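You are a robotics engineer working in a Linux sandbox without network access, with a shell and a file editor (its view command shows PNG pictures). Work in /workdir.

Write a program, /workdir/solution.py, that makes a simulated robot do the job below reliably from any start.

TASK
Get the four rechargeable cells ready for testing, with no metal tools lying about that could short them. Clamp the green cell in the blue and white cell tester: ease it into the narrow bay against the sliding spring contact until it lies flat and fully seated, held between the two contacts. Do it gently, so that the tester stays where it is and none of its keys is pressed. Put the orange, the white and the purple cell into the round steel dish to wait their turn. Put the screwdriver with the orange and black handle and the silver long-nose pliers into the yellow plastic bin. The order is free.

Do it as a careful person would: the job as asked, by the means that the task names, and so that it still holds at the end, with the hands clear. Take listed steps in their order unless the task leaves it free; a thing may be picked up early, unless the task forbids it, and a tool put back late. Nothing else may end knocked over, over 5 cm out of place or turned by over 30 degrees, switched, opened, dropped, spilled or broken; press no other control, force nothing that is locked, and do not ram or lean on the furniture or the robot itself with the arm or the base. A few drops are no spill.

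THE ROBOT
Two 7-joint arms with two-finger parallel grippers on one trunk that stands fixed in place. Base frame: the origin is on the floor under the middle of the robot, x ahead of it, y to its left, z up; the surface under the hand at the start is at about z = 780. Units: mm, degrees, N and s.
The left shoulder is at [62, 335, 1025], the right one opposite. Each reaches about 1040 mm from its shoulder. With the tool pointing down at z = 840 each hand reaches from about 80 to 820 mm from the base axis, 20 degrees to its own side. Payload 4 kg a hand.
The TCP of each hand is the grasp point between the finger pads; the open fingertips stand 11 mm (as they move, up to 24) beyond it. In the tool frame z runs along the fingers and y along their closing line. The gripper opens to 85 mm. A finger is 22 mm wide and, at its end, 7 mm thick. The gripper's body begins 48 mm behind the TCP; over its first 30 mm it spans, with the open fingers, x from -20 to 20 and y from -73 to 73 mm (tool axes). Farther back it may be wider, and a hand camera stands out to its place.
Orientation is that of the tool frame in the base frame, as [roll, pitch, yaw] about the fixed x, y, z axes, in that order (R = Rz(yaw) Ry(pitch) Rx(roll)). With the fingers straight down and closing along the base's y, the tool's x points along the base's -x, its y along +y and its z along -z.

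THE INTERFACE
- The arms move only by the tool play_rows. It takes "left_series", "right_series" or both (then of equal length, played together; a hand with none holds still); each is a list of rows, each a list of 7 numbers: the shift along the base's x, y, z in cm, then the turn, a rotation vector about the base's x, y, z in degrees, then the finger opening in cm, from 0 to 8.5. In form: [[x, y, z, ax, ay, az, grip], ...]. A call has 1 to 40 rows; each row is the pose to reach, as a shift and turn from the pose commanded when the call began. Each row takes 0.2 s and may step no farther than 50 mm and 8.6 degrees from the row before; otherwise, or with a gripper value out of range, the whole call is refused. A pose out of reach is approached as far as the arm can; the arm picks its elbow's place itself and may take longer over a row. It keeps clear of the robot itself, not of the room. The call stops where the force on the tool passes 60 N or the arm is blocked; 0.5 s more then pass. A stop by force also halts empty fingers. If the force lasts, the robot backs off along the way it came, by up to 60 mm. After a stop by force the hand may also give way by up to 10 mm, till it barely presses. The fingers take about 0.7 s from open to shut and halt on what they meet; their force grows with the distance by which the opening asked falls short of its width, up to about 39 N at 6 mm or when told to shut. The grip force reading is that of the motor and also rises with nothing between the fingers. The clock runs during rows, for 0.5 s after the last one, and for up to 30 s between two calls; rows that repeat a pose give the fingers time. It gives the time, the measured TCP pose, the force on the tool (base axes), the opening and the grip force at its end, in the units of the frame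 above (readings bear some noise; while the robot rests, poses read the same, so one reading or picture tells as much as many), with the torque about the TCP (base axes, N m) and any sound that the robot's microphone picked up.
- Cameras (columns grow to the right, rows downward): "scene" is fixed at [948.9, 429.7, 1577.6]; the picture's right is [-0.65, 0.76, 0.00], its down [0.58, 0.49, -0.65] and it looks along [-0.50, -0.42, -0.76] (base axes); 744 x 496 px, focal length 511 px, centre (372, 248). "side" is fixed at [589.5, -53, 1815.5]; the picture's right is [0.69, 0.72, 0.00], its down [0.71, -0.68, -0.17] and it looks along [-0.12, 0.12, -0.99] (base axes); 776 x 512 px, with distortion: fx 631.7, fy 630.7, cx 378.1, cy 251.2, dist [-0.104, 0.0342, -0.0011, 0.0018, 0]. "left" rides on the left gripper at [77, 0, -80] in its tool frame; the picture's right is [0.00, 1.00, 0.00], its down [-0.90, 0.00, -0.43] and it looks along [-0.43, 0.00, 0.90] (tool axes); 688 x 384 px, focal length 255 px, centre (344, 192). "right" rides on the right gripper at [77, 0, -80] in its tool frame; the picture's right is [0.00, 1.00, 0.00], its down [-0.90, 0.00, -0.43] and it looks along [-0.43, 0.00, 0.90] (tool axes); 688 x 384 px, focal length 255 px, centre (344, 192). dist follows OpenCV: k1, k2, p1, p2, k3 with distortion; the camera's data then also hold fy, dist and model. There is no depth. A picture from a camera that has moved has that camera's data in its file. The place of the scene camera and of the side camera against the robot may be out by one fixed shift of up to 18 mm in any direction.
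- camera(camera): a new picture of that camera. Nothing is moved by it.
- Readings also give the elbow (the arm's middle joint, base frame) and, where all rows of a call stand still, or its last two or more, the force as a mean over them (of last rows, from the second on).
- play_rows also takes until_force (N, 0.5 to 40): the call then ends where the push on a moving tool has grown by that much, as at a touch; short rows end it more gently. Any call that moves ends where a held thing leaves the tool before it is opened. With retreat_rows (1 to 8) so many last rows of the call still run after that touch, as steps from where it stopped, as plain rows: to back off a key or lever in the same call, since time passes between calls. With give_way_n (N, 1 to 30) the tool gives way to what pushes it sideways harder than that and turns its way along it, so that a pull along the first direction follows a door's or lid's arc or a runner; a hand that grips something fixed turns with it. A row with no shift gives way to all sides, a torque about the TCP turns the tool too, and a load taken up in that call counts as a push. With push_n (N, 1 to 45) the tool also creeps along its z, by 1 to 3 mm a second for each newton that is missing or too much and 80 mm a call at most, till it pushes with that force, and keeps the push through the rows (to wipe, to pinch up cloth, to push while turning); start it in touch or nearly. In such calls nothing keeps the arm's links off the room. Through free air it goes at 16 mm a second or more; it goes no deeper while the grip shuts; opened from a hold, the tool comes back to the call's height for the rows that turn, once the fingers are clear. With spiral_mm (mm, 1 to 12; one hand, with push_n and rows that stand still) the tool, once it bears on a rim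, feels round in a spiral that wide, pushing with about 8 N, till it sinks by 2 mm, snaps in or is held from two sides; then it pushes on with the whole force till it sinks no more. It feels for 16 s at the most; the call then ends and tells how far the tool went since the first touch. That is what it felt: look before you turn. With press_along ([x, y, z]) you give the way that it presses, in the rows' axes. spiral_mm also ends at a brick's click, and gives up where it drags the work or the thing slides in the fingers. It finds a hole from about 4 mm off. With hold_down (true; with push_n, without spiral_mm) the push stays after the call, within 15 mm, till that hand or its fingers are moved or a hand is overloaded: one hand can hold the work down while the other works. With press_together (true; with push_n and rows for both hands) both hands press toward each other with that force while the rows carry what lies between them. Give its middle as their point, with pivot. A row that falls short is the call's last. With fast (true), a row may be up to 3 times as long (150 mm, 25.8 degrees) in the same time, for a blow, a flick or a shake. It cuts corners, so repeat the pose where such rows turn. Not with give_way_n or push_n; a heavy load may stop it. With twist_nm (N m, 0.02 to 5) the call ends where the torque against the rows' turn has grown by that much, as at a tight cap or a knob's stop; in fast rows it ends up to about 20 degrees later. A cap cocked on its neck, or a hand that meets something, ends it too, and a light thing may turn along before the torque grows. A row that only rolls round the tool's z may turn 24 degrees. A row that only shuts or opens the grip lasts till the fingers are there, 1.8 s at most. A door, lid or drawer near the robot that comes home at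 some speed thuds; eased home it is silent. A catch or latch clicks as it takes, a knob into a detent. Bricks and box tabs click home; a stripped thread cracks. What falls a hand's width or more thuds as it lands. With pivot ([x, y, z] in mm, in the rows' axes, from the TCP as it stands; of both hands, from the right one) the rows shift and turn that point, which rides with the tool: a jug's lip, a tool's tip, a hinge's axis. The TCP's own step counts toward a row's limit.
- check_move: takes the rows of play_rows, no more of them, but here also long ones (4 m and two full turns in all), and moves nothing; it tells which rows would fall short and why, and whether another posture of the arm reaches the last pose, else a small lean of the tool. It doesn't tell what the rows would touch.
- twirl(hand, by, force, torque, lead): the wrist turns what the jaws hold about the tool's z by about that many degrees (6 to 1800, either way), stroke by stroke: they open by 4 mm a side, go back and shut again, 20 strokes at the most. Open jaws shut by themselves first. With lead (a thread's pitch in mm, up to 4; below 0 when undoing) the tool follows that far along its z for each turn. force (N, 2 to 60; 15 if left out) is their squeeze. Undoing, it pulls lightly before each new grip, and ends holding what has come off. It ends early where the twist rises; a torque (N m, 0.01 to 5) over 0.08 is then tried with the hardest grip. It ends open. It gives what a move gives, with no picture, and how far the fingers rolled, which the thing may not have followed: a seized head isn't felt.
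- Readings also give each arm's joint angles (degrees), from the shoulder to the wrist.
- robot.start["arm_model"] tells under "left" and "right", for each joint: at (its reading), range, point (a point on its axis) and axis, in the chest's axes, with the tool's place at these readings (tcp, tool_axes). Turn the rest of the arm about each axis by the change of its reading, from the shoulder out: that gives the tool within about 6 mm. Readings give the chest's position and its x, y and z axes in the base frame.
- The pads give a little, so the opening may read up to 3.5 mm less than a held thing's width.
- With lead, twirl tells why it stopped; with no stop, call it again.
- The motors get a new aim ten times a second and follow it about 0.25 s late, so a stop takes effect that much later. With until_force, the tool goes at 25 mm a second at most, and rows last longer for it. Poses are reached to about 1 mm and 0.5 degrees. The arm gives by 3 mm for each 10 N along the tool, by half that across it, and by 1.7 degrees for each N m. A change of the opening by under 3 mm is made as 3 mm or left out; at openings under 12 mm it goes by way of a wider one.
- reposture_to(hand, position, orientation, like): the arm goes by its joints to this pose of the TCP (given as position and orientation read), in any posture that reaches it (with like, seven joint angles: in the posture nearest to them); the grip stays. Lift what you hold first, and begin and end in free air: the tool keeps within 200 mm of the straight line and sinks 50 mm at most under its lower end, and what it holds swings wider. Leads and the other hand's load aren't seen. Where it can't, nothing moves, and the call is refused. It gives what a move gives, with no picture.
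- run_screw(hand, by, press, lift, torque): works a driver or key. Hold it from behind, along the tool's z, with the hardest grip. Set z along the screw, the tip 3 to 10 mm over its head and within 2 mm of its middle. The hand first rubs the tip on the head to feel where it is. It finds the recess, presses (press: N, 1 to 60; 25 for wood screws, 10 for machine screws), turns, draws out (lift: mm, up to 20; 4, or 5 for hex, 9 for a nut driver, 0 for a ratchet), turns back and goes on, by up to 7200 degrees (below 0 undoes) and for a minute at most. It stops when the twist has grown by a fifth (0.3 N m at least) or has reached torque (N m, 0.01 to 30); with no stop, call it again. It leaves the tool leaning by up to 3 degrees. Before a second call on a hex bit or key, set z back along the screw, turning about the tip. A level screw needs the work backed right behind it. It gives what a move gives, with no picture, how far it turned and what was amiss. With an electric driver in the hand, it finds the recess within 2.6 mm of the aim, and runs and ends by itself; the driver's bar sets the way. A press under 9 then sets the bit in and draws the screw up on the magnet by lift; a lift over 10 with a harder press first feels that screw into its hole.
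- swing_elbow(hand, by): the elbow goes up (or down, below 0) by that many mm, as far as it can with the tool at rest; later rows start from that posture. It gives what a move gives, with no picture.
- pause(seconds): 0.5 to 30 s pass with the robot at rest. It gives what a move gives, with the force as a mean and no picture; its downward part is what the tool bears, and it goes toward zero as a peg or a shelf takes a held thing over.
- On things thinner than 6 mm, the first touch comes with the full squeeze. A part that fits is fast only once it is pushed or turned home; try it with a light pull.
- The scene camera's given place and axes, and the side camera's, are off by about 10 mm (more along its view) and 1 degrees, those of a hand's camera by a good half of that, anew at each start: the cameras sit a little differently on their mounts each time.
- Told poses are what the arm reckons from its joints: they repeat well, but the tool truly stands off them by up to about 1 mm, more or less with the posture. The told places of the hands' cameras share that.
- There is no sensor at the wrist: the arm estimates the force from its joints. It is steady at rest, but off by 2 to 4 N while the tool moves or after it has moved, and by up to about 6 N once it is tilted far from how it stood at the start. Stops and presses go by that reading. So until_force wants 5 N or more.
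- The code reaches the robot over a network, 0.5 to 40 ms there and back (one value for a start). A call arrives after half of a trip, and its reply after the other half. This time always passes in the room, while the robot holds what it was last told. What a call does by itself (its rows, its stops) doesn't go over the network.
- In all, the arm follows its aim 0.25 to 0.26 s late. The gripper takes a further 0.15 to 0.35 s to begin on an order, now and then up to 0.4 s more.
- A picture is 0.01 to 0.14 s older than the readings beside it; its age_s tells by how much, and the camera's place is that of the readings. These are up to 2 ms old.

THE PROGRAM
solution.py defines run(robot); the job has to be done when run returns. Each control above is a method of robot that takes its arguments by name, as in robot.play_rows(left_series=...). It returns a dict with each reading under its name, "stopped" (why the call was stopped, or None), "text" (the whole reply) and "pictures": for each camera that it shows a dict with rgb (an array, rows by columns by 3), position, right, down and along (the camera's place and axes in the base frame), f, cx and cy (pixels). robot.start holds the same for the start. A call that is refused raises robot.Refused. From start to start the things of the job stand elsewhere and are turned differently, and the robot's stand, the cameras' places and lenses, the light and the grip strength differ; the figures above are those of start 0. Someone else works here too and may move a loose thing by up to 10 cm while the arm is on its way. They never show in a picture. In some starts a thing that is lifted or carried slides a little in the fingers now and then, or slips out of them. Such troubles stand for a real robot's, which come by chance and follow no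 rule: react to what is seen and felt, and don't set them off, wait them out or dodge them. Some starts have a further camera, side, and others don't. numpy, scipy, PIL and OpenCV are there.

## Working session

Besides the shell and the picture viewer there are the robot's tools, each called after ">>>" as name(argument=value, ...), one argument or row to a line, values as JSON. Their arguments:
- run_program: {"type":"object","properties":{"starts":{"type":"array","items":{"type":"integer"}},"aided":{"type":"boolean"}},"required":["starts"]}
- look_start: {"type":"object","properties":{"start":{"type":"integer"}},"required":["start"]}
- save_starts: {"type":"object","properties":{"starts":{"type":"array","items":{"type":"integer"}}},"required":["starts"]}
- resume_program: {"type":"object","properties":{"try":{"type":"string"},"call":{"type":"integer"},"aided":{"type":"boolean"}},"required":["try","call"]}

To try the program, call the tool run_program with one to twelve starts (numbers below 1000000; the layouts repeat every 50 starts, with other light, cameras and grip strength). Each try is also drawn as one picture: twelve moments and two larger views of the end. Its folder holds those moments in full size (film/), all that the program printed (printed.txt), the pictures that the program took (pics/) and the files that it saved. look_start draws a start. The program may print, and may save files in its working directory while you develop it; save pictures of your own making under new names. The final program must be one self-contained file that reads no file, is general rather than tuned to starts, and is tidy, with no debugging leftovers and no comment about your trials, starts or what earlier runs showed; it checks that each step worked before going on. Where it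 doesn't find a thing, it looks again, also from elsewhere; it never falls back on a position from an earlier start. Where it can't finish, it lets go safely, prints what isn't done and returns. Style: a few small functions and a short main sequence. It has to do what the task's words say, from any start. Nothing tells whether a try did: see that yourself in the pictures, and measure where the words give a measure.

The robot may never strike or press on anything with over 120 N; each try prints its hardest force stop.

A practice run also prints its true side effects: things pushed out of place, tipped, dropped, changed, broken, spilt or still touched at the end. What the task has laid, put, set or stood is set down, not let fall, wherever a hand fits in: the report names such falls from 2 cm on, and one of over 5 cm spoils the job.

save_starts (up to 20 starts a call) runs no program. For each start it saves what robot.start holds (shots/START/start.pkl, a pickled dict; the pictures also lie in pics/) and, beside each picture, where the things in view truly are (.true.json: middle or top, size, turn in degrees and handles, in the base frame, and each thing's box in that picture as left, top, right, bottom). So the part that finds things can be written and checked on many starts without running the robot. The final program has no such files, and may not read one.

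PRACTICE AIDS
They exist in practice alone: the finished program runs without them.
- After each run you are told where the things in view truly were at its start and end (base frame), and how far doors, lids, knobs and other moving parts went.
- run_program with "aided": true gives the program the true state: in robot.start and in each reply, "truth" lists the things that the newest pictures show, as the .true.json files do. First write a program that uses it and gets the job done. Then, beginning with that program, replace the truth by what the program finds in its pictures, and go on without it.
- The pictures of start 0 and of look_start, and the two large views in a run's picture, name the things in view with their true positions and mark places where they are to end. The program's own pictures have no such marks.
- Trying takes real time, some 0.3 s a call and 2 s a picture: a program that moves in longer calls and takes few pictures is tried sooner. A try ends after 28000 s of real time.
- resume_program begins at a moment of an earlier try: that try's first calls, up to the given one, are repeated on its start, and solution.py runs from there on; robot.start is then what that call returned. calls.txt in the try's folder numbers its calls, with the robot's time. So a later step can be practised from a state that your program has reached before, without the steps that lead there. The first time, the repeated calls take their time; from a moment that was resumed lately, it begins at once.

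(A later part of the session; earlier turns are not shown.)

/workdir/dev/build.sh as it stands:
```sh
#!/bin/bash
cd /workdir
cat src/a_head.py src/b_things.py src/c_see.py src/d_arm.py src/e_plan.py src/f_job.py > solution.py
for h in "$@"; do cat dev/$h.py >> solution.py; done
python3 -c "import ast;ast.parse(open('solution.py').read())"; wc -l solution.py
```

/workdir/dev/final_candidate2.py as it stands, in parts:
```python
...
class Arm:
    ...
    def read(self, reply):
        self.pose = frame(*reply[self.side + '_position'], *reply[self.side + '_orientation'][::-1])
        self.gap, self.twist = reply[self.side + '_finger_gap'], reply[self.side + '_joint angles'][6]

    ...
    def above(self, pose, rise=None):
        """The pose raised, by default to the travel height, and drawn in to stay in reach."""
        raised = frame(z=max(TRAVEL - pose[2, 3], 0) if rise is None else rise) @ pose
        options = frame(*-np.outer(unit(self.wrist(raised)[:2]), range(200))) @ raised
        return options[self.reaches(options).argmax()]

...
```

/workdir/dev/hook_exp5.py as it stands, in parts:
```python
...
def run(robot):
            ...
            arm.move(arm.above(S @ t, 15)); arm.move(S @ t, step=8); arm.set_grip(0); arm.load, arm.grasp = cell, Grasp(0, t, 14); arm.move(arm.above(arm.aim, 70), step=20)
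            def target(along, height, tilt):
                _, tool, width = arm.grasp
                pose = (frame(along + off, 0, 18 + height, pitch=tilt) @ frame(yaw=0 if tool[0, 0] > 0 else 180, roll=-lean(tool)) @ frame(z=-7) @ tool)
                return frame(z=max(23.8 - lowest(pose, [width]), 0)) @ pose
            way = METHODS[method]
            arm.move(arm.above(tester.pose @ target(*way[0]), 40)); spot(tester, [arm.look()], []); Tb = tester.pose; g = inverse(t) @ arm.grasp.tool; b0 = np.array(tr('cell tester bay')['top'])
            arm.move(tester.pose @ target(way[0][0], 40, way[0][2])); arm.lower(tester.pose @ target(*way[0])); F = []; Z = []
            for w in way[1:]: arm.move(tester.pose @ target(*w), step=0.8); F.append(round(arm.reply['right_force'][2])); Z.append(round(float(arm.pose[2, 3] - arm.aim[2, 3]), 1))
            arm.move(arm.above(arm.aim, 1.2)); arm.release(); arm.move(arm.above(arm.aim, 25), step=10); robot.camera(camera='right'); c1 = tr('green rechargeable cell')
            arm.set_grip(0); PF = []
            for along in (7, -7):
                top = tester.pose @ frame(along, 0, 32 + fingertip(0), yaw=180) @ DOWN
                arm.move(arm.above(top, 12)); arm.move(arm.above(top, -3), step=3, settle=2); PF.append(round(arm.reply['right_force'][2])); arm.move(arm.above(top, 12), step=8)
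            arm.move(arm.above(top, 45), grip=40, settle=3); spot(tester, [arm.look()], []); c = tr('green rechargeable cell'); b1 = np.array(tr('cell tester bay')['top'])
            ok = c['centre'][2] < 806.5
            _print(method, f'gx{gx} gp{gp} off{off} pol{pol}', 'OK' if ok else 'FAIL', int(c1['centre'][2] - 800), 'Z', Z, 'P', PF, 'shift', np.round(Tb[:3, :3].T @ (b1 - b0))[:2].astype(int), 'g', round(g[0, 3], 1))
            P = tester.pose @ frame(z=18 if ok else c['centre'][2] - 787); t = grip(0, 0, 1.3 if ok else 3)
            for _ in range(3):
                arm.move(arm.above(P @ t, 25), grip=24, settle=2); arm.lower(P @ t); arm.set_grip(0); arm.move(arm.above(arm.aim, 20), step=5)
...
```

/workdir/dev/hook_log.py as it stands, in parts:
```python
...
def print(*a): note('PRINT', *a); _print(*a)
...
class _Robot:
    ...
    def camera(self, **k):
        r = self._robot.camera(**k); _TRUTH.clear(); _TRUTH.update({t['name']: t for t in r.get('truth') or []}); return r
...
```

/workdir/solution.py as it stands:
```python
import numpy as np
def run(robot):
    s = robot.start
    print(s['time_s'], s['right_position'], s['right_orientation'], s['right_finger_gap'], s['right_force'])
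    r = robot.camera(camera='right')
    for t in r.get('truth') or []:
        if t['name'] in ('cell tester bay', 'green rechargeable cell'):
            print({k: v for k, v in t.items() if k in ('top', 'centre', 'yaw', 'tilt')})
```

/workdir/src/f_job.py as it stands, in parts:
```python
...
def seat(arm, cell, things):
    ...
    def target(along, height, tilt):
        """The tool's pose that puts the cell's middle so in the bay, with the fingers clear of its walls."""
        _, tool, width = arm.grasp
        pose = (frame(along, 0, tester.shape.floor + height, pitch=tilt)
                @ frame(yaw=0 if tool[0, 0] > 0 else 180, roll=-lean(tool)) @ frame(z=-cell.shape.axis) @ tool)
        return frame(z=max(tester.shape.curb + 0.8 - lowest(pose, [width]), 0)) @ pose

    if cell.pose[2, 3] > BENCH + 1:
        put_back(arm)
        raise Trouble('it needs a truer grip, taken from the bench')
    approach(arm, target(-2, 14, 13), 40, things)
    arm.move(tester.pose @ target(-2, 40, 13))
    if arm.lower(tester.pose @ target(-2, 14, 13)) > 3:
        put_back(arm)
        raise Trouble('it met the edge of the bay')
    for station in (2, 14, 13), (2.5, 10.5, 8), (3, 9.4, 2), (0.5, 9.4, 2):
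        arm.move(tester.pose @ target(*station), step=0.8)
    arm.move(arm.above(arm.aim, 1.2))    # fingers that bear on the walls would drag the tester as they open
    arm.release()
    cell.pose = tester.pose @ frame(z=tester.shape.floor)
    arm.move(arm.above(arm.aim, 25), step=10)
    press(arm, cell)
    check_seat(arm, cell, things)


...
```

>>> resume_program(
  try="051_start249",
  call=188,
  aided=true,
)

```text
start 249: the program ran to its end; ended at 464 s after 1 calls; force stops 0; side effects: green cell is still touched; picture: runs/052_start249/film.png
truly, at the start (base frame, mm): green rechargeable cell middle [339.0, -31.0, 787.0], turned -42.0 degrees; cell tester bay top [464.0, -207.0, 798.0], turned -78.0 degrees; orange rechargeable cell middle [369.0, -145.0, 787.0], turned -26.0 degrees; steel parts dish middle [627.0, 143.0, 801.0], turned -178.0 degrees; white rechargeable cell middle [650.0, -150.0, 787.0], turned -90.0 degrees; purple rechargeable cell middle [459.0, -117.0, 787.0], turned 97.0 degrees; cross screwdriver middle [521.0, -49.0, 795.0], turned 174.0 degrees; hardware bin middle [385.0, 115.0, 842.0], turned -90.0 degrees; long-nose pliers middle [747.0, -44.0, 783.0], turned -78.0 degrees; inlet wire middle [364.0, -343.0, 817.0]; earth wire middle [375.0, -333.0, 806.0]; brown live wire middle [362.0, -346.0, 806.0]; mains fan rotor middle [323.0, -303.0, 800.0], turned to -0.0 degrees (shut 0.0, open 360.0); tester off button middle [458.0, -229.0, 800.0], slid to -0.0 (shut 0.0, open 2.0); tester zero button middle [470.0, -226.0, 800.0], slid to -0.0 (shut 0.0, open 2.0); tester hold button middle [482.0, -225.0, 800.0], slid to -0.0 (shut 0.0, open 2.0)
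truly, at the end (base frame, mm): green rechargeable cell middle [463.0, -207.0, 812.0], turned -78.0 degrees; cell tester bay top [464.0, -207.0, 798.0], turned -78.0 degrees; orange rechargeable cell middle [651.0, 128.0, 801.0], turned 138.0 degrees; steel parts dish middle [627.0, 143.0, 801.0], turned -178.0 degrees; white rechargeable cell middle [602.0, 119.0, 801.0], turned -83.0 degrees; purple rechargeable cell middle [653.0, 170.0, 801.0], turned 98.0 degrees; cross screwdriver middle [385.0, 95.0, 806.0], turned -20.0 degrees; hardware bin middle [385.0, 115.0, 842.0], turned -90.0 degrees; long-nose pliers middle [361.0, 78.0, 787.0], turned -100.0 degrees; tester off button middle [458.0, -229.0, 800.0], slid to -0.0 (shut 0.0, open 2.0); tester zero button middle [470.0, -226.0, 800.0], slid to -0.0 (shut 0.0, open 2.0); tester hold button middle [482.0, -225.0, 800.0], slid to -0.0 (shut 0.0, open 2.0); tester test button middle [495.0, -223.0, 800.0], slid to -0.0 (shut 0.0, open 2.0); tester on button middle [509.0, -221.0, 800.0], slid to -0.0 (shut 0.0, open 2.0); blue and white cell tester middle [505.0, -210.0, 795.0], turned -90.0 degrees; grey trimmer knob middle [454.0, -259.0, 783.0], turned -90.0 degrees
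truly, parts that move: mains fan rotor turns from 0 (shut) to 360 (open) degrees: -0 at the start, -0 to -0 on the way, -0 at the end; tester off button slides from 0 (shut) to 2 (open) mm: -0 at the start, -0 to -0 on the way, -0 at the end; tester zero button slides from 0 (shut) to 2 (open) mm: -0 at the start, -0 to -0 on the way, -0 at the end; tester hold button slides from 0 (shut) to 2 (open) mm: -0 at the start, -0 to -0 on the way, -0 at the end; pliers handle turns from 0 (shut) to 28 (open) degrees: -0 at the start, -0 to 0.5 on the way, 0.5 at the end; tester test button slides from 0 (shut) to 2 (open) mm: -0 at the start, -0 to -0 on the way, -0 at the end; tester on button slides from 0 (shut) to 2 (open) mm: -0 at the start, -0 to -0 on the way, -0 at the end; alcohol spray trigger turns from 0 (shut) to 20 (open) degrees: -0 at the start, -0 to -0 on the way, -0 at the end
464.3 [453.4, -209.7, 834.9] [180.0, 6.0, 12.1] 14.5 [-1.0, -0.1, 0.3]
{'centre': [463.0, -207.0, 812.0], 'yaw': -78.0, 'tilt': 13}
{'top': [464.0, -207.0, 798.0], 'yaw': -78.0}
```

>>> resume_program(
  try="051_start249",
  call=192,
  aided=true,
)

```text
start 249: the program ran to its end; ended at 470 s after 1 calls; force stops 0; side effects: green cell is still touched; picture: runs/053_start249/film.png
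truly, at the start (base frame, mm): green rechargeable cell middle [339.0, -31.0, 787.0], turned -42.0 degrees; cell tester bay top [464.0, -207.0, 798.0], turned -78.0 degrees; orange rechargeable cell middle [369.0, -145.0, 787.0], turned -26.0 degrees; steel parts dish middle [627.0, 143.0, 801.0], turned -178.0 degrees; white rechargeable cell middle [650.0, -150.0, 787.0], turned -90.0 degrees; purple rechargeable cell middle [459.0, -117.0, 787.0], turned 97.0 degrees; cross screwdriver middle [521.0, -49.0, 795.0], turned 174.0 degrees; hardware bin middle [385.0, 115.0, 842.0], turned -90.0 degrees; long-nose pliers middle [747.0, -44.0, 783.0], turned -78.0 degrees; inlet wire middle [364.0, -343.0, 817.0]; earth wire middle [375.0, -333.0, 806.0]; brown live wire middle [362.0, -346.0, 806.0]; mains fan rotor middle [323.0, -303.0, 800.0], turned to -0.0 degrees (shut 0.0, open 360.0); tester off button middle [458.0, -229.0, 800.0], slid to -0.0 (shut 0.0, open 2.0); tester zero button middle [470.0, -226.0, 800.0], slid to -0.0 (shut 0.0, open 2.0); tester hold button middle [482.0, -225.0, 800.0], slid to -0.0 (shut 0.0, open 2.0)
truly, at the end (base frame, mm): green rechargeable cell middle [468.0, -207.0, 812.0], turned -78.0 degrees; cell tester bay top [467.0, -206.0, 798.0], turned -79.0 degrees; orange rechargeable cell middle [651.0, 128.0, 801.0], turned 138.0 degrees; steel parts dish middle [627.0, 143.0, 801.0], turned -178.0 degrees; white rechargeable cell middle [602.0, 119.0, 801.0], turned -83.0 degrees; purple rechargeable cell middle [653.0, 170.0, 801.0], turned 98.0 degrees; cross screwdriver middle [385.0, 95.0, 806.0], turned -20.0 degrees; hardware bin middle [385.0, 115.0, 842.0], turned -90.0 degrees; long-nose pliers middle [361.0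, 78.0, 787.0], turned -100.0 degrees; tester off button middle [461.0, -228.0, 800.0], slid to -0.0 (shut 0.0, open 2.0); tester zero button middle [473.0, -225.0, 800.0], slid to -0.0 (shut 0.0, open 2.0); tester hold button middle [485.0, -224.0, 800.0], slid to -0.0 (shut 0.0, open 2.0); tester test button middle [498.0, -222.0, 800.0], slid to -0.0 (shut 0.0, open 2.0); tester on button middle [512.0, -220.0, 800.0], slid to -0.0 (shut 0.0, open 2.0); blue and white cell tester middle [508.0, -209.0, 795.0], turned -91.0 degrees; grey trimmer knob middle [454.0, -259.0, 783.0], turned -90.0 degrees
truly, parts that move: mains fan rotor turns from 0 (shut) to 360 (open) degrees: -0 at the start, -0 to -0 on the way, -0 at the end; tester off button slides from 0 (shut) to 2 (open) mm: -0 at the start, -0 to -0 on the way, -0 at the end; tester zero button slides from 0 (shut) to 2 (open) mm: -0 at the start, -0 to -0 on the way, -0 at the end; tester hold button slides from 0 (shut) to 2 (open) mm: -0 at the start, -0 to -0 on the way, -0 at the end; tester test button slides from 0 (shut) to 2 (open) mm: -0 at the start, -0 to -0 on the way, -0 at the end; tester on button slides from 0 (shut) to 2 (open) mm: -0 at the start, -0 to -0 on the way, -0 at the end
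470.0 [454.7, -209.8, 832.7] [-179.7, -5.2, 11.7] 14.5 [0.8, -0.4, 6.3]
{'centre': [468.0, -207.0, 812.0], 'yaw': -78.0, 'tilt': 10}
{'top': [467.0, -206.0, 798.0], 'yaw': -79.0}
```

```bash
cd /workdir; cp dev/final_candidate2.py solution.py; python3 - <<'EOF'
import cv2,numpy as np
P=[f'runs/051_start249/pics/{n}_right.png' for n in (207,215,217,219)]
ims=[cv2.resize(cv2.imread(p)[100:340,224:464],None,fx=1.3,fy=1.3,interpolation=cv2.INTER_CUBIC) for p in P]
cv2.imwrite('dev/view_249.png',np.hstack(ims))
EOF
```

```text
(no output)
```

View /workdir/dev/view_249.png

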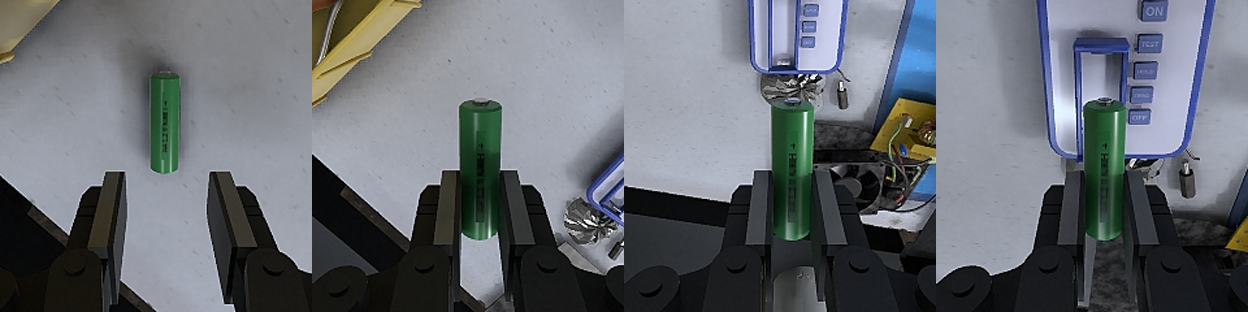

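```bash
cd /workdir; cat > solution.py <<'EOF'
import numpy as np
def run(robot):
    def show(r, tag):
        T = {t['name']: t for t in robot.camera(camera='right').get('truth') or []}
        c, b = T.get('green rechargeable cell'), T.get('cell tester bay')
        print(tag, r['right_position'], r['right_force'], c and (c['centre'], c['tilt']), b and b['top'])
    def move(x, z, n):
        d = np.array([x * 0.978, x * 0.208, z]) / 10
        return robot.play_rows(right_series=[[*(d * k / n).tolist(), 0, 0, 0, 0] for k in range(1, n + 1)])
    show(robot.start, 'start')
    show(move(0, -3, 4), 'down 3')
    show(move(0, 3, 4), 'up 3')
    show(move(-2.5, 0, 4), 'back')
EOF
```

```text
(no output)
```

>>> resume_program(
  try="051_start249",
  call=191,
  aided=true,
)

```text
start 249: the program ran to its end; ended at 473 s after 7 calls; force stops 0; side effects: cell tester is still touched; green cell is still touched; picture: runs/054_start249/film.png
truly, at the start (base frame, mm): green rechargeable cell middle [339.0, -31.0, 787.0], turned -42.0 degrees; cell tester bay top [464.0, -207.0, 798.0], turned -78.0 degrees; orange rechargeable cell middle [369.0, -145.0, 787.0], turned -26.0 degrees; steel parts dish middle [627.0, 143.0, 801.0], turned -178.0 degrees; white rechargeable cell middle [650.0, -150.0, 787.0], turned -90.0 degrees; purple rechargeable cell middle [459.0, -117.0, 787.0], turned 97.0 degrees; cross screwdriver middle [521.0, -49.0, 795.0], turned 174.0 degrees; hardware bin middle [385.0, 115.0, 842.0], turned -90.0 degrees; long-nose pliers middle [747.0, -44.0, 783.0], turned -78.0 degrees; inlet wire middle [364.0, -343.0, 817.0]; earth wire middle [375.0, -333.0, 806.0]; brown live wire middle [362.0, -346.0, 806.0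]; mains fan rotor middle [323.0, -303.0, 800.0], turned to -0.0 degrees (shut 0.0, open 360.0); tester off button middle [458.0, -229.0, 800.0], slid to -0.0 (shut 0.0, open 2.0); tester zero button middle [470.0, -226.0, 800.0], slid to -0.0 (shut 0.0, open 2.0); tester hold button middle [482.0, -225.0, 800.0], slid to -0.0 (shut 0.0, open 2.0)
truly, at the end (base frame, mm): green rechargeable cell middle [465.0, -207.0, 809.0], turned -78.0 degrees; cell tester bay top [464.0, -207.0, 798.0], turned -79.0 degrees; orange rechargeable cell middle [651.0, 128.0, 801.0], turned 138.0 degrees; steel parts dish middle [627.0, 143.0, 801.0], turned -178.0 degrees; white rechargeable cell middle [602.0, 119.0, 801.0], turned -83.0 degrees; purple rechargeable cell middle [653.0, 170.0, 801.0], turned 98.0 degrees; cross screwdriver middle [385.0, 95.0, 806.0], turned -20.0 degrees; hardware bin middle [385.0, 115.0, 842.0], turned -90.0 degrees; long-nose pliers middle [361.0, 78.0, 787.0], turned -100.0 degrees; tester off button middle [458.0, -228.0, 800.0], slid to -0.0 (shut 0.0, open 2.0); tester zero button middle [470.0, -226.0, 800.0], slid to -0.0 (shut 0.0, open 2.0); tester hold button middle [482.0, -224.0, 800.0], slid to -0.0 (shut 0.0, open 2.0); tester test button middle [495.0, -223.0, 800.0], slid to -0.0 (shut 0.0, open 2.0); blue and white cell tester middle [505.0, -209.0, 795.0], turned -91.0 degrees; tester on button middle [509.0, -221.0, 800.0], slid to -0.0 (shut 0.0, open 2.0); grey trimmer knob middle [454.0, -259.0, 783.0], turned -90.0 degrees
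truly, parts that move: mains fan rotor turns from 0 (shut) to 360 (open) degrees: -0 at the start, -0 to -0 on the way, -0 at the end; tester off button slides from 0 (shut) to 2 (open) mm: -0 at the start, -0 to -0 on the way, -0 at the end; tester zero button slides from 0 (shut) to 2 (open) mm: -0 at the start, -0 to -0 on the way, -0 at the end; tester hold button slides from 0 (shut) to 2 (open) mm: -0 at the start, -0 to -0 on the way, -0 at the end; tester test button slides from 0 (shut) to 2 (open) mm: -0 at the start, -0 to -0 on the way, -0 at the end; tester on button slides from 0 (shut) to 2 (open) mm: -0 at the start, -0 to -0 on the way, -0 at the end
start [454.8, -209.6, 832.7] [-2.4, -1.3, 8.5] ([468.0, -207.0, 812.0], 10) [467.0, -206.0, 798.0]
down 3 [454.8, -209.7, 829.5] [-2.6, -1.0, 6.8] ([468.0, -207.0, 809.0], 10) [467.0, -206.0, 798.0]
up 3 [454.9, -209.8, 829.5] [-1.6, -0.7, 3.4] ([468.0, -207.0, 809.0], 11) [468.0, -206.0, 798.0]
back [451.4, -210.3, 829.6] [-1.5, -0.6, 3.1] ([465.0, -207.0, 809.0], 11) [464.0, -207.0, 798.0]
```

```bash
cd /workdir; python3 - <<'EOF'
def sub(p,a,b):
    s=open(p).read(); assert s.count(a)==1,(p,a); open(p,'w').write(s.replace(a,b))
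sub('src/f_job.py',"""(3, 9.4, 2), (0.5, 9.4, 2):
        arm.move(tester.pose @ target(*station), step=0.8)
""","""(3, 9.4, 2):
        arm.move(tester.pose @ target(*station), step=0.8)
    if arm.pose[2, 3] > arm.aim[2, 3] + 2:    # the tail still rides on the spring
        arm.move(arm.above(arm.aim, -3), step=0.8)
    arm.move(tester.pose @ target(0.5, 9.4, 2), step=0.8)
""")
sub('dev/hook_exp5.py',"""            for w in way[1:]: arm.move(tester.pose @ target(*w), step=0.8); F.append(round(arm.reply['right_force'][2])); Z.append(round(float(arm.pose[2, 3] - arm.aim[2, 3]), 1))
""","""            for w in way[1:]:
                if w is way[-1] and Z[-1] > 2: arm.move(arm.above(arm.aim, -3), step=0.8); Z.append('push%d' % arm.reply['right_force'][2])
                arm.move(tester.pose @ target(*w), step=0.8); Z.append(round(float(arm.pose[2, 3] - arm.aim[2, 3]), 1))
""")
sub('dev/hook_exp5.py',"'Z', Z,","'Z', Z[2:],")
EOF
sed -i '/^TRIALS/,$d' dev/hook_exp5.py; cat >> dev/hook_exp5.py <<'EOF'
TRIALS = [('S', -10, gp, off, 0) for gp, off in ((7, 0), (7, 1), (7, -1), (0, -3), (0, 1), (7, -3), (-7, -3), (7, 2), (0, -2.5), (5, 0.5), (9, 0.5), (3, -4), (7, 0.5), (-7, 1))]
EOF
dev/build.sh tr hook_log hook_exp5
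```

```text
1162 solution.py
```

>>> run_program(
  starts=[249],
  aided=true,
)

```text
start 249: the program crashed; ended at 0 s after 0 calls; force stops 0; side effects: none; picture: runs/055_start249/film.png
truly, at the start (base frame, mm): green rechargeable cell middle [339.0, -31.0, 787.0], turned -42.0 degrees; cell tester bay top [464.0, -207.0, 798.0], turned -78.0 degrees; orange rechargeable cell middle [369.0, -145.0, 787.0], turned -26.0 degrees; steel parts dish middle [627.0, 143.0, 801.0], turned -178.0 degrees; white rechargeable cell middle [650.0, -150.0, 787.0], turned -90.0 degrees; purple rechargeable cell middle [459.0, -117.0, 787.0], turned 97.0 degrees; cross screwdriver middle [521.0, -49.0, 795.0], turned 174.0 degrees; hardware bin middle [385.0, 115.0, 842.0], turned -90.0 degrees; long-nose pliers middle [747.0, -44.0, 783.0], turned -78.0 degrees; inlet wire middle [364.0, -343.0, 817.0]; earth wire middle [375.0, -333.0, 806.0]; brown live wire middle [362.0, -346.0, 806.0]; mains fan rotor middle [323.0, -303.0, 800.0], turned to -0.0 degrees (shut 0.0, open 360.0); tester off button middle [458.0, -229.0, 800.0], slid to -0.0 (shut 0.0, open 2.0); tester zero button middle [470.0, -226.0, 800.0], slid to -0.0 (shut 0.0, open 2.0); tester hold button middle [482.0, -225.0, 800.0], slid to -0.0 (shut 0.0, open 2.0)
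truly, at the end (base frame, mm): green rechargeable cell middle [339.0, -31.0, 787.0], turned -42.0 degrees; cell tester bay top [464.0, -207.0, 798.0], turned -78.0 degrees; orange rechargeable cell middle [369.0, -145.0, 787.0], turned -26.0 degrees; steel parts dish middle [627.0, 143.0, 801.0], turned -178.0 degrees; white rechargeable cell middle [650.0, -150.0, 787.0], turned -90.0 degrees; purple rechargeable cell middle [459.0, -117.0, 787.0], turned 97.0 degrees; cross screwdriver middle [521.0, -49.0, 795.0], turned 174.0 degrees; hardware bin middle [385.0, 115.0, 842.0], turned -90.0 degrees; long-nose pliers middle [747.0, -44.0, 783.0], turned -78.0 degrees; inlet wire middle [364.0, -343.0, 817.0]; earth wire middle [375.0, -333.0, 806.0]; brown live wire middle [362.0, -346.0, 806.0]; mains fan rotor middle [323.0, -303.0, 800.0], turned to -0.0 degrees (shut 0.0, open 360.0); tester off button middle [458.0, -229.0, 800.0], slid to -0.0 (shut 0.0, open 2.0); tester zero button middle [470.0, -226.0, 800.0], slid to -0.0 (shut 0.0, open 2.0); tester hold button middle [482.0, -225.0, 800.0], slid to -0.0 (shut 0.0, open 2.0)
truly, parts that move: mains fan rotor turns from 0 (shut) to 360 (open) degrees: -0 at the start, -0 to -0 on the way, -0 at the end; tester off button slides from 0 (shut) to 2 (open) mm: -0 at the start, -0 to -0 on the way, -0 at the end; tester zero button slides from 0 (shut) to 2 (open) mm: -0 at the start, -0 to -0 on the way, -0 at the end; tester hold button slides from 0 (shut) to 2 (open) mm: -0 at the start, -0 to -0 on the way, -0 at the end
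Traceback (most recent call last):
  File "solution.py", line 1110, in run
    tester = Thing('tester', tester_shape()); cell = Thing('green cell', cell_shape('green'), home=tester); arm = right
                                                                         ~~~~~~~~~~^^^^^^^^^
TypeError: cell_shape() missing 1 required positional argument: 'grips'
```

```bash
cd /workdir; sed -i "s/cell_shape('green')/cell_shape('green', (10,))/g" dev/hook_exp5.py; dev/build.sh tr hook_log hook_exp5
```

```text
1162 solution.py
```

>>> run_program(
  starts=[249],
  aided=true,
)

```text
start 249: the program ran to its end; ended at 776 s after 564 calls; force stops 0; side effects: none; picture: runs/056_start249/film.png
truly, at the start (base frame, mm): green rechargeable cell middle [339.0, -31.0, 787.0], turned -42.0 degrees; cell tester bay top [464.0, -207.0, 798.0], turned -78.0 degrees; orange rechargeable cell middle [369.0, -145.0, 787.0], turned -26.0 degrees; steel parts dish middle [627.0, 143.0, 801.0], turned -178.0 degrees; white rechargeable cell middle [650.0, -150.0, 787.0], turned -90.0 degrees; purple rechargeable cell middle [459.0, -117.0, 787.0], turned 97.0 degrees; cross screwdriver middle [521.0, -49.0, 795.0], turned 174.0 degrees; hardware bin middle [385.0, 115.0, 842.0], turned -90.0 degrees; long-nose pliers middle [747.0, -44.0, 783.0], turned -78.0 degrees; inlet wire middle [364.0, -343.0, 817.0]; earth wire middle [375.0, -333.0, 806.0]; brown live wire middle [362.0, -346.0, 806.0]; mains fan rotor middle [323.0, -303.0, 800.0], turned to -0.0 degrees (shut 0.0, open 360.0); tester off button middle [458.0, -229.0, 800.0], slid to -0.0 (shut 0.0, open 2.0); tester zero button middle [470.0, -226.0, 800.0], slid to -0.0 (shut 0.0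, open 2.0); tester hold button middle [482.0, -225.0, 800.0], slid to -0.0 (shut 0.0, open 2.0)
truly, at the end (base frame, mm): green rechargeable cell middle [573.0, -107.0, 787.0], turned 102.0 degrees; cell tester bay top [458.0, -192.0, 798.0], turned -102.0 degrees; orange rechargeable cell middle [369.0, -145.0, 787.0], turned -26.0 degrees; steel parts dish middle [627.0, 143.0, 801.0], turned -178.0 degrees; white rechargeable cell middle [650.0, -150.0, 787.0], turned -90.0 degrees; purple rechargeable cell middle [459.0, -117.0, 787.0], turned 97.0 degrees; cross screwdriver middle [521.0, -49.0, 795.0], turned 174.0 degrees; hardware bin middle [385.0, 115.0, 842.0], turned -90.0 degrees; long-nose pliers middle [747.0, -44.0, 783.0], turned -78.0 degrees; blue and white cell tester middle [495.0, -210.0, 796.0], turned -114.0 degrees; tester on button middle [493.0, -222.0, 801.0], slid to -0.0 (shut 0.0, open 2.0); lid middle [621.0, -247.0, 806.0], turned -90.0 degrees; tester test button middle [480.0, -218.0, 801.0], slid to -0.0 (shut 0.0, open 2.0); flux tub middle [621.0, -247.0, 794.0], turned -90.0 degrees; tester hold button middle [467.0, -215.0, 800.0], slid to -0.0 (shut 0.0, open 2.0); tester zero button middle [455.0, -211.0, 800.0], slid to -0.0 (shut 0.0, open 2.0)
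truly, parts that move: mains fan rotor turns from 0 (shut) to 360 (open) degrees: -0 at the start, -0 to -0 on the way, -0 at the end; tester off button slides from 0 (shut) to 2 (open) mm: -0 at the start, -0 to -0 on the way, -0 at the end; tester zero button slides from 0 (shut) to 2 (open) mm: -0 at the start, -0 to -0 on the way, -0 at the end; tester hold button slides from 0 (shut) to 2 (open) mm: -0 at the start, -0 to -0 on the way, -0 at the end; tester test button slides from 0 (shut) to 2 (open) mm: -0 at the start, -0 to -0 on the way, -0 at the end; tester on button slides from 0 (shut) to 2 (open) mm: -0 at the start, -0 to -0 on the way, -0 at the end; tester spring contact slides from 0 (shut) to 4 (open) mm: -0 at the start, -0 to 1.2 on the way, -0 at the end; pliers handle turns from 0 (shut) to 28 (open) degrees: -0 at the start, -0 to -0 on the way, -0 at the end
S gx-10 gp7 off0 pol0 OK 9 Z [0.4, 0.5] P [4, 6] shift [1 1] g -0.0
S gx-10 gp7 off1 pol0 OK 8 Z [0.4, 0.5] P [6, 7] shift [1 1] g -0.0
S gx-10 gp7 off-1 pol0 OK 9 Z [0.5, 0.2] P [6, 6] shift [1 0] g -0.0
S gx-10 gp0 off-3 pol0 OK 8 Z [0.5, 0.3] P [7, 7] shift [-2 -1] g 0.0
S gx-10 gp0 off1 pol0 OK 9 Z [0.2, 0.5] P [7, 7] shift [3 0] g 0.0
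S gx-10 gp7 off-3 pol0 OK 9 Z [0.3, 0.4] P [7, 6] shift [-2  0] g -0.0
S gx-10 gp-7 off-3 pol0 OK 9 Z [0.6, 0.8] P [3, 6] shift [-1  2] g 0.0
S gx-10 gp7 off2 pol0 OK 9 Z [0.5, 0.5] P [4, 5] shift [3 1] g -0.0
S gx-10 gp0 off-2.5 pol0 OK 9 Z [0.7, 0.6] P [7, 6] shift [ 0 -1] g 0.0
S gx-10 gp5 off0.5 pol0 FAIL 11 Z [4.2, 'push13', 2.9] P [18, 24] shift [2 1] g 0.0
S gx-10 gp9 off0.5 pol0 OK 10 Z [0.7, 0.8] P [6, 6] shift [2 0] g 0.0
S gx-10 gp3 off-4 pol0 FAIL 11 Z [4.5, 'push11', 2.2] P [17, 23] shift [-2  0] g 0.0
S gx-10 gp7 off0.5 pol0 OK 9 Z [0.4, 0.3] P [7, 5] shift [2 0] g -0.0
S gx-10 gp-7 off1 pol0 OK 10 Z [1.3, 1.0] P [6, 6] shift [ 2 -1] g 0.0
```

```bash
cd /workdir; grep -E "SPOT tester" runs/056_start249/log.txt | awk -F'[][]' '{print $2, $3}' | awk '{printf "%s,%s,%s | ", $1,$2,$4; if (NR%6==0) print ""}'; echo; grep -n -E "SPOT tester" runs/056_start249/log.txt | tail -10 | cut -d: -f1 | tr '\n' ' '
```

```text
461.2,-211.7,11.9 | 463.9,-207.5,12.0 | 461.7,-208.3,12.5 | 463.4,-207.7,11.9 | 464.7,-206.6,11.6 | 464.3,-206.4,11.8 | 
465.8,-205.5,11.3 | 465.2,-205.9,11.3 | 466.2,-205.3,11.0 | 464.7,-205.7,11.1 | 463.5,-206.,11.1 | 462.8,-206.5,11.3 | 
465.3,-205.5,10.8 | 464.4,-206.2,11.0 | 462.6,-206.2,11.0 | 458.4,-200.2,2.9 | 457.2,-199.1,2.8 | 456.7,-199.9,3.5 | 
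459.7,-199.7,3.1 | 455.8,-191.8,-10.8 | 455.2,-192.3,-10.5 | 454.5,-192.,-10.4 | 456.3,-191.8,-10.7 | 456.3,-191.7,-10.8 | 
458.5,-191.6,-11.9 | 457.6,-191.4,-11.7 | 455.6,-191.4,-11.6 | 455.6,-191.1,-11.6 | 457.4,-190.9,-12.3 | 456.4,-190.6,-12.5 | 
458.2,-191.6,-12.4 | 
445 465 486 505 526 546 567 586 607 626 
```

```bash
cd /workdir; a=$(grep -n -E "SPOT tester" runs/056_start249/log.txt | sed -n '19p' | cut -d: -f1); b=$(grep -n -E "SPOT tester" runs/056_start249/log.txt | sed -n '20p' | cut -d: -f1); sed -n "${a},${b}p" runs/056_start249/log.txt | sed 's/ right [a-z_/]* / /; s/j7.*//' | cut -c1-100
```

```text
    SPOT tester 0.95 [ 459.7 -199.7  780. ] 3.1 err [-0.3 -0.7  0. ] 0.6  
   491.3 [ 459.8 -200.5  853.4] gap 24.0 F [-0.7  0.   0.2] 
   492.9 [ 459.2 -200.   827.9] gap 24.0 F [-0.2 -0.1 -0.4] 
   494.6 [ 459.3 -200.1  828.7] gap 13.6 F [ 0.4 -0.2  2.2] 
   496.1 [ 459.9 -200.5  848.3] gap 13.6 F [-0.6  0.  -0.5] 
   497.4 [ 458.9 -200.2  908.9] gap 13.6 F [-0.7  0.2  0. ] 
   498.8 [ 573.8 -111.9  880.1] gap 13.6 F [ 0.1 -0.7  0.5] 
   500.1 [ 572.9 -112.   816.1] gap 0.0 F [-0.1 -0.5 -0.2] 
   501.8 [ 572.9 -112.   816. ] gap 26.0 F [-0.1 -0.6 -0.3] 
   502.9 [ 572.8 -112.   866.4] gap 26.0 F [-0.7  0.5 -0.5] 
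   503.8 [ 573.6 -111.8  857.8] gap 29.9 F [-0.8 -0.4  0.1] 
LOOK 43 run/look
    SPOT green cell 0.98 [ 587.1 -161.7  780. ] -8.5 err [1.7 2.  0. ] 0.5 JUMP 52 
   505.1 [ 576.8 -160.1  822.4] gap 29.9 F [-1.2 -0.1  1. ] 
   506.1 [ 578.2 -160.   809.5] gap 29.9 F [-1.1  0.7  4.3] 
   508.0 [ 577.2 -160.1  807.3] gap 13.9 F [ 0.1 -0.5 -0.3] 
   509.3 [ 577.1 -160.3  878.1] gap 13.9 F [-0.5 -0.4 -0.2] 
   510.8 [ 450.  -200.9  873.9] gap 13.9 F [-0.2  0.1 -0.5] 
LOOK 44 run/look
    FIT gauge [0. 0. 0.] 0.76
    FIT gauge [-0.37  0.26 -1.47] 0.79
    SPOT tester 0.91 [ 455.8 -191.8  780. ] -10.8 err [-0.1 -0.8  0. ] 0.7 JUMP 9 
```

```bash
cd /workdir; dev/build.sh; cp solution.py dev/final_candidate3.py; diff dev/final_candidate2.py solution.py; awk 'length>120' solution.py | wc -l; grep -c -i -E "truth|pickle|open\(|debug" solution.py; md5sum solution.py
```

```text
1020 solution.py
891c891
<     for station in (2, 14, 13), (2.5, 10.5, 8), (3, 9.4, 2), (0.5, 9.4, 2):
---
>     for station in (2, 14, 13), (2.5, 10.5, 8), (3, 9.4, 2):
892a893,895
>     if arm.pose[2, 3] > arm.aim[2, 3] + 2:    # the tail still rides on the spring
>         arm.move(arm.above(arm.aim, -3), step=0.8)
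>     arm.move(tester.pose @ target(0.5, 9.4, 2), step=0.8)
0
0
9cb85f8627ee0649155bf53f72ea2fde  solution.py
```

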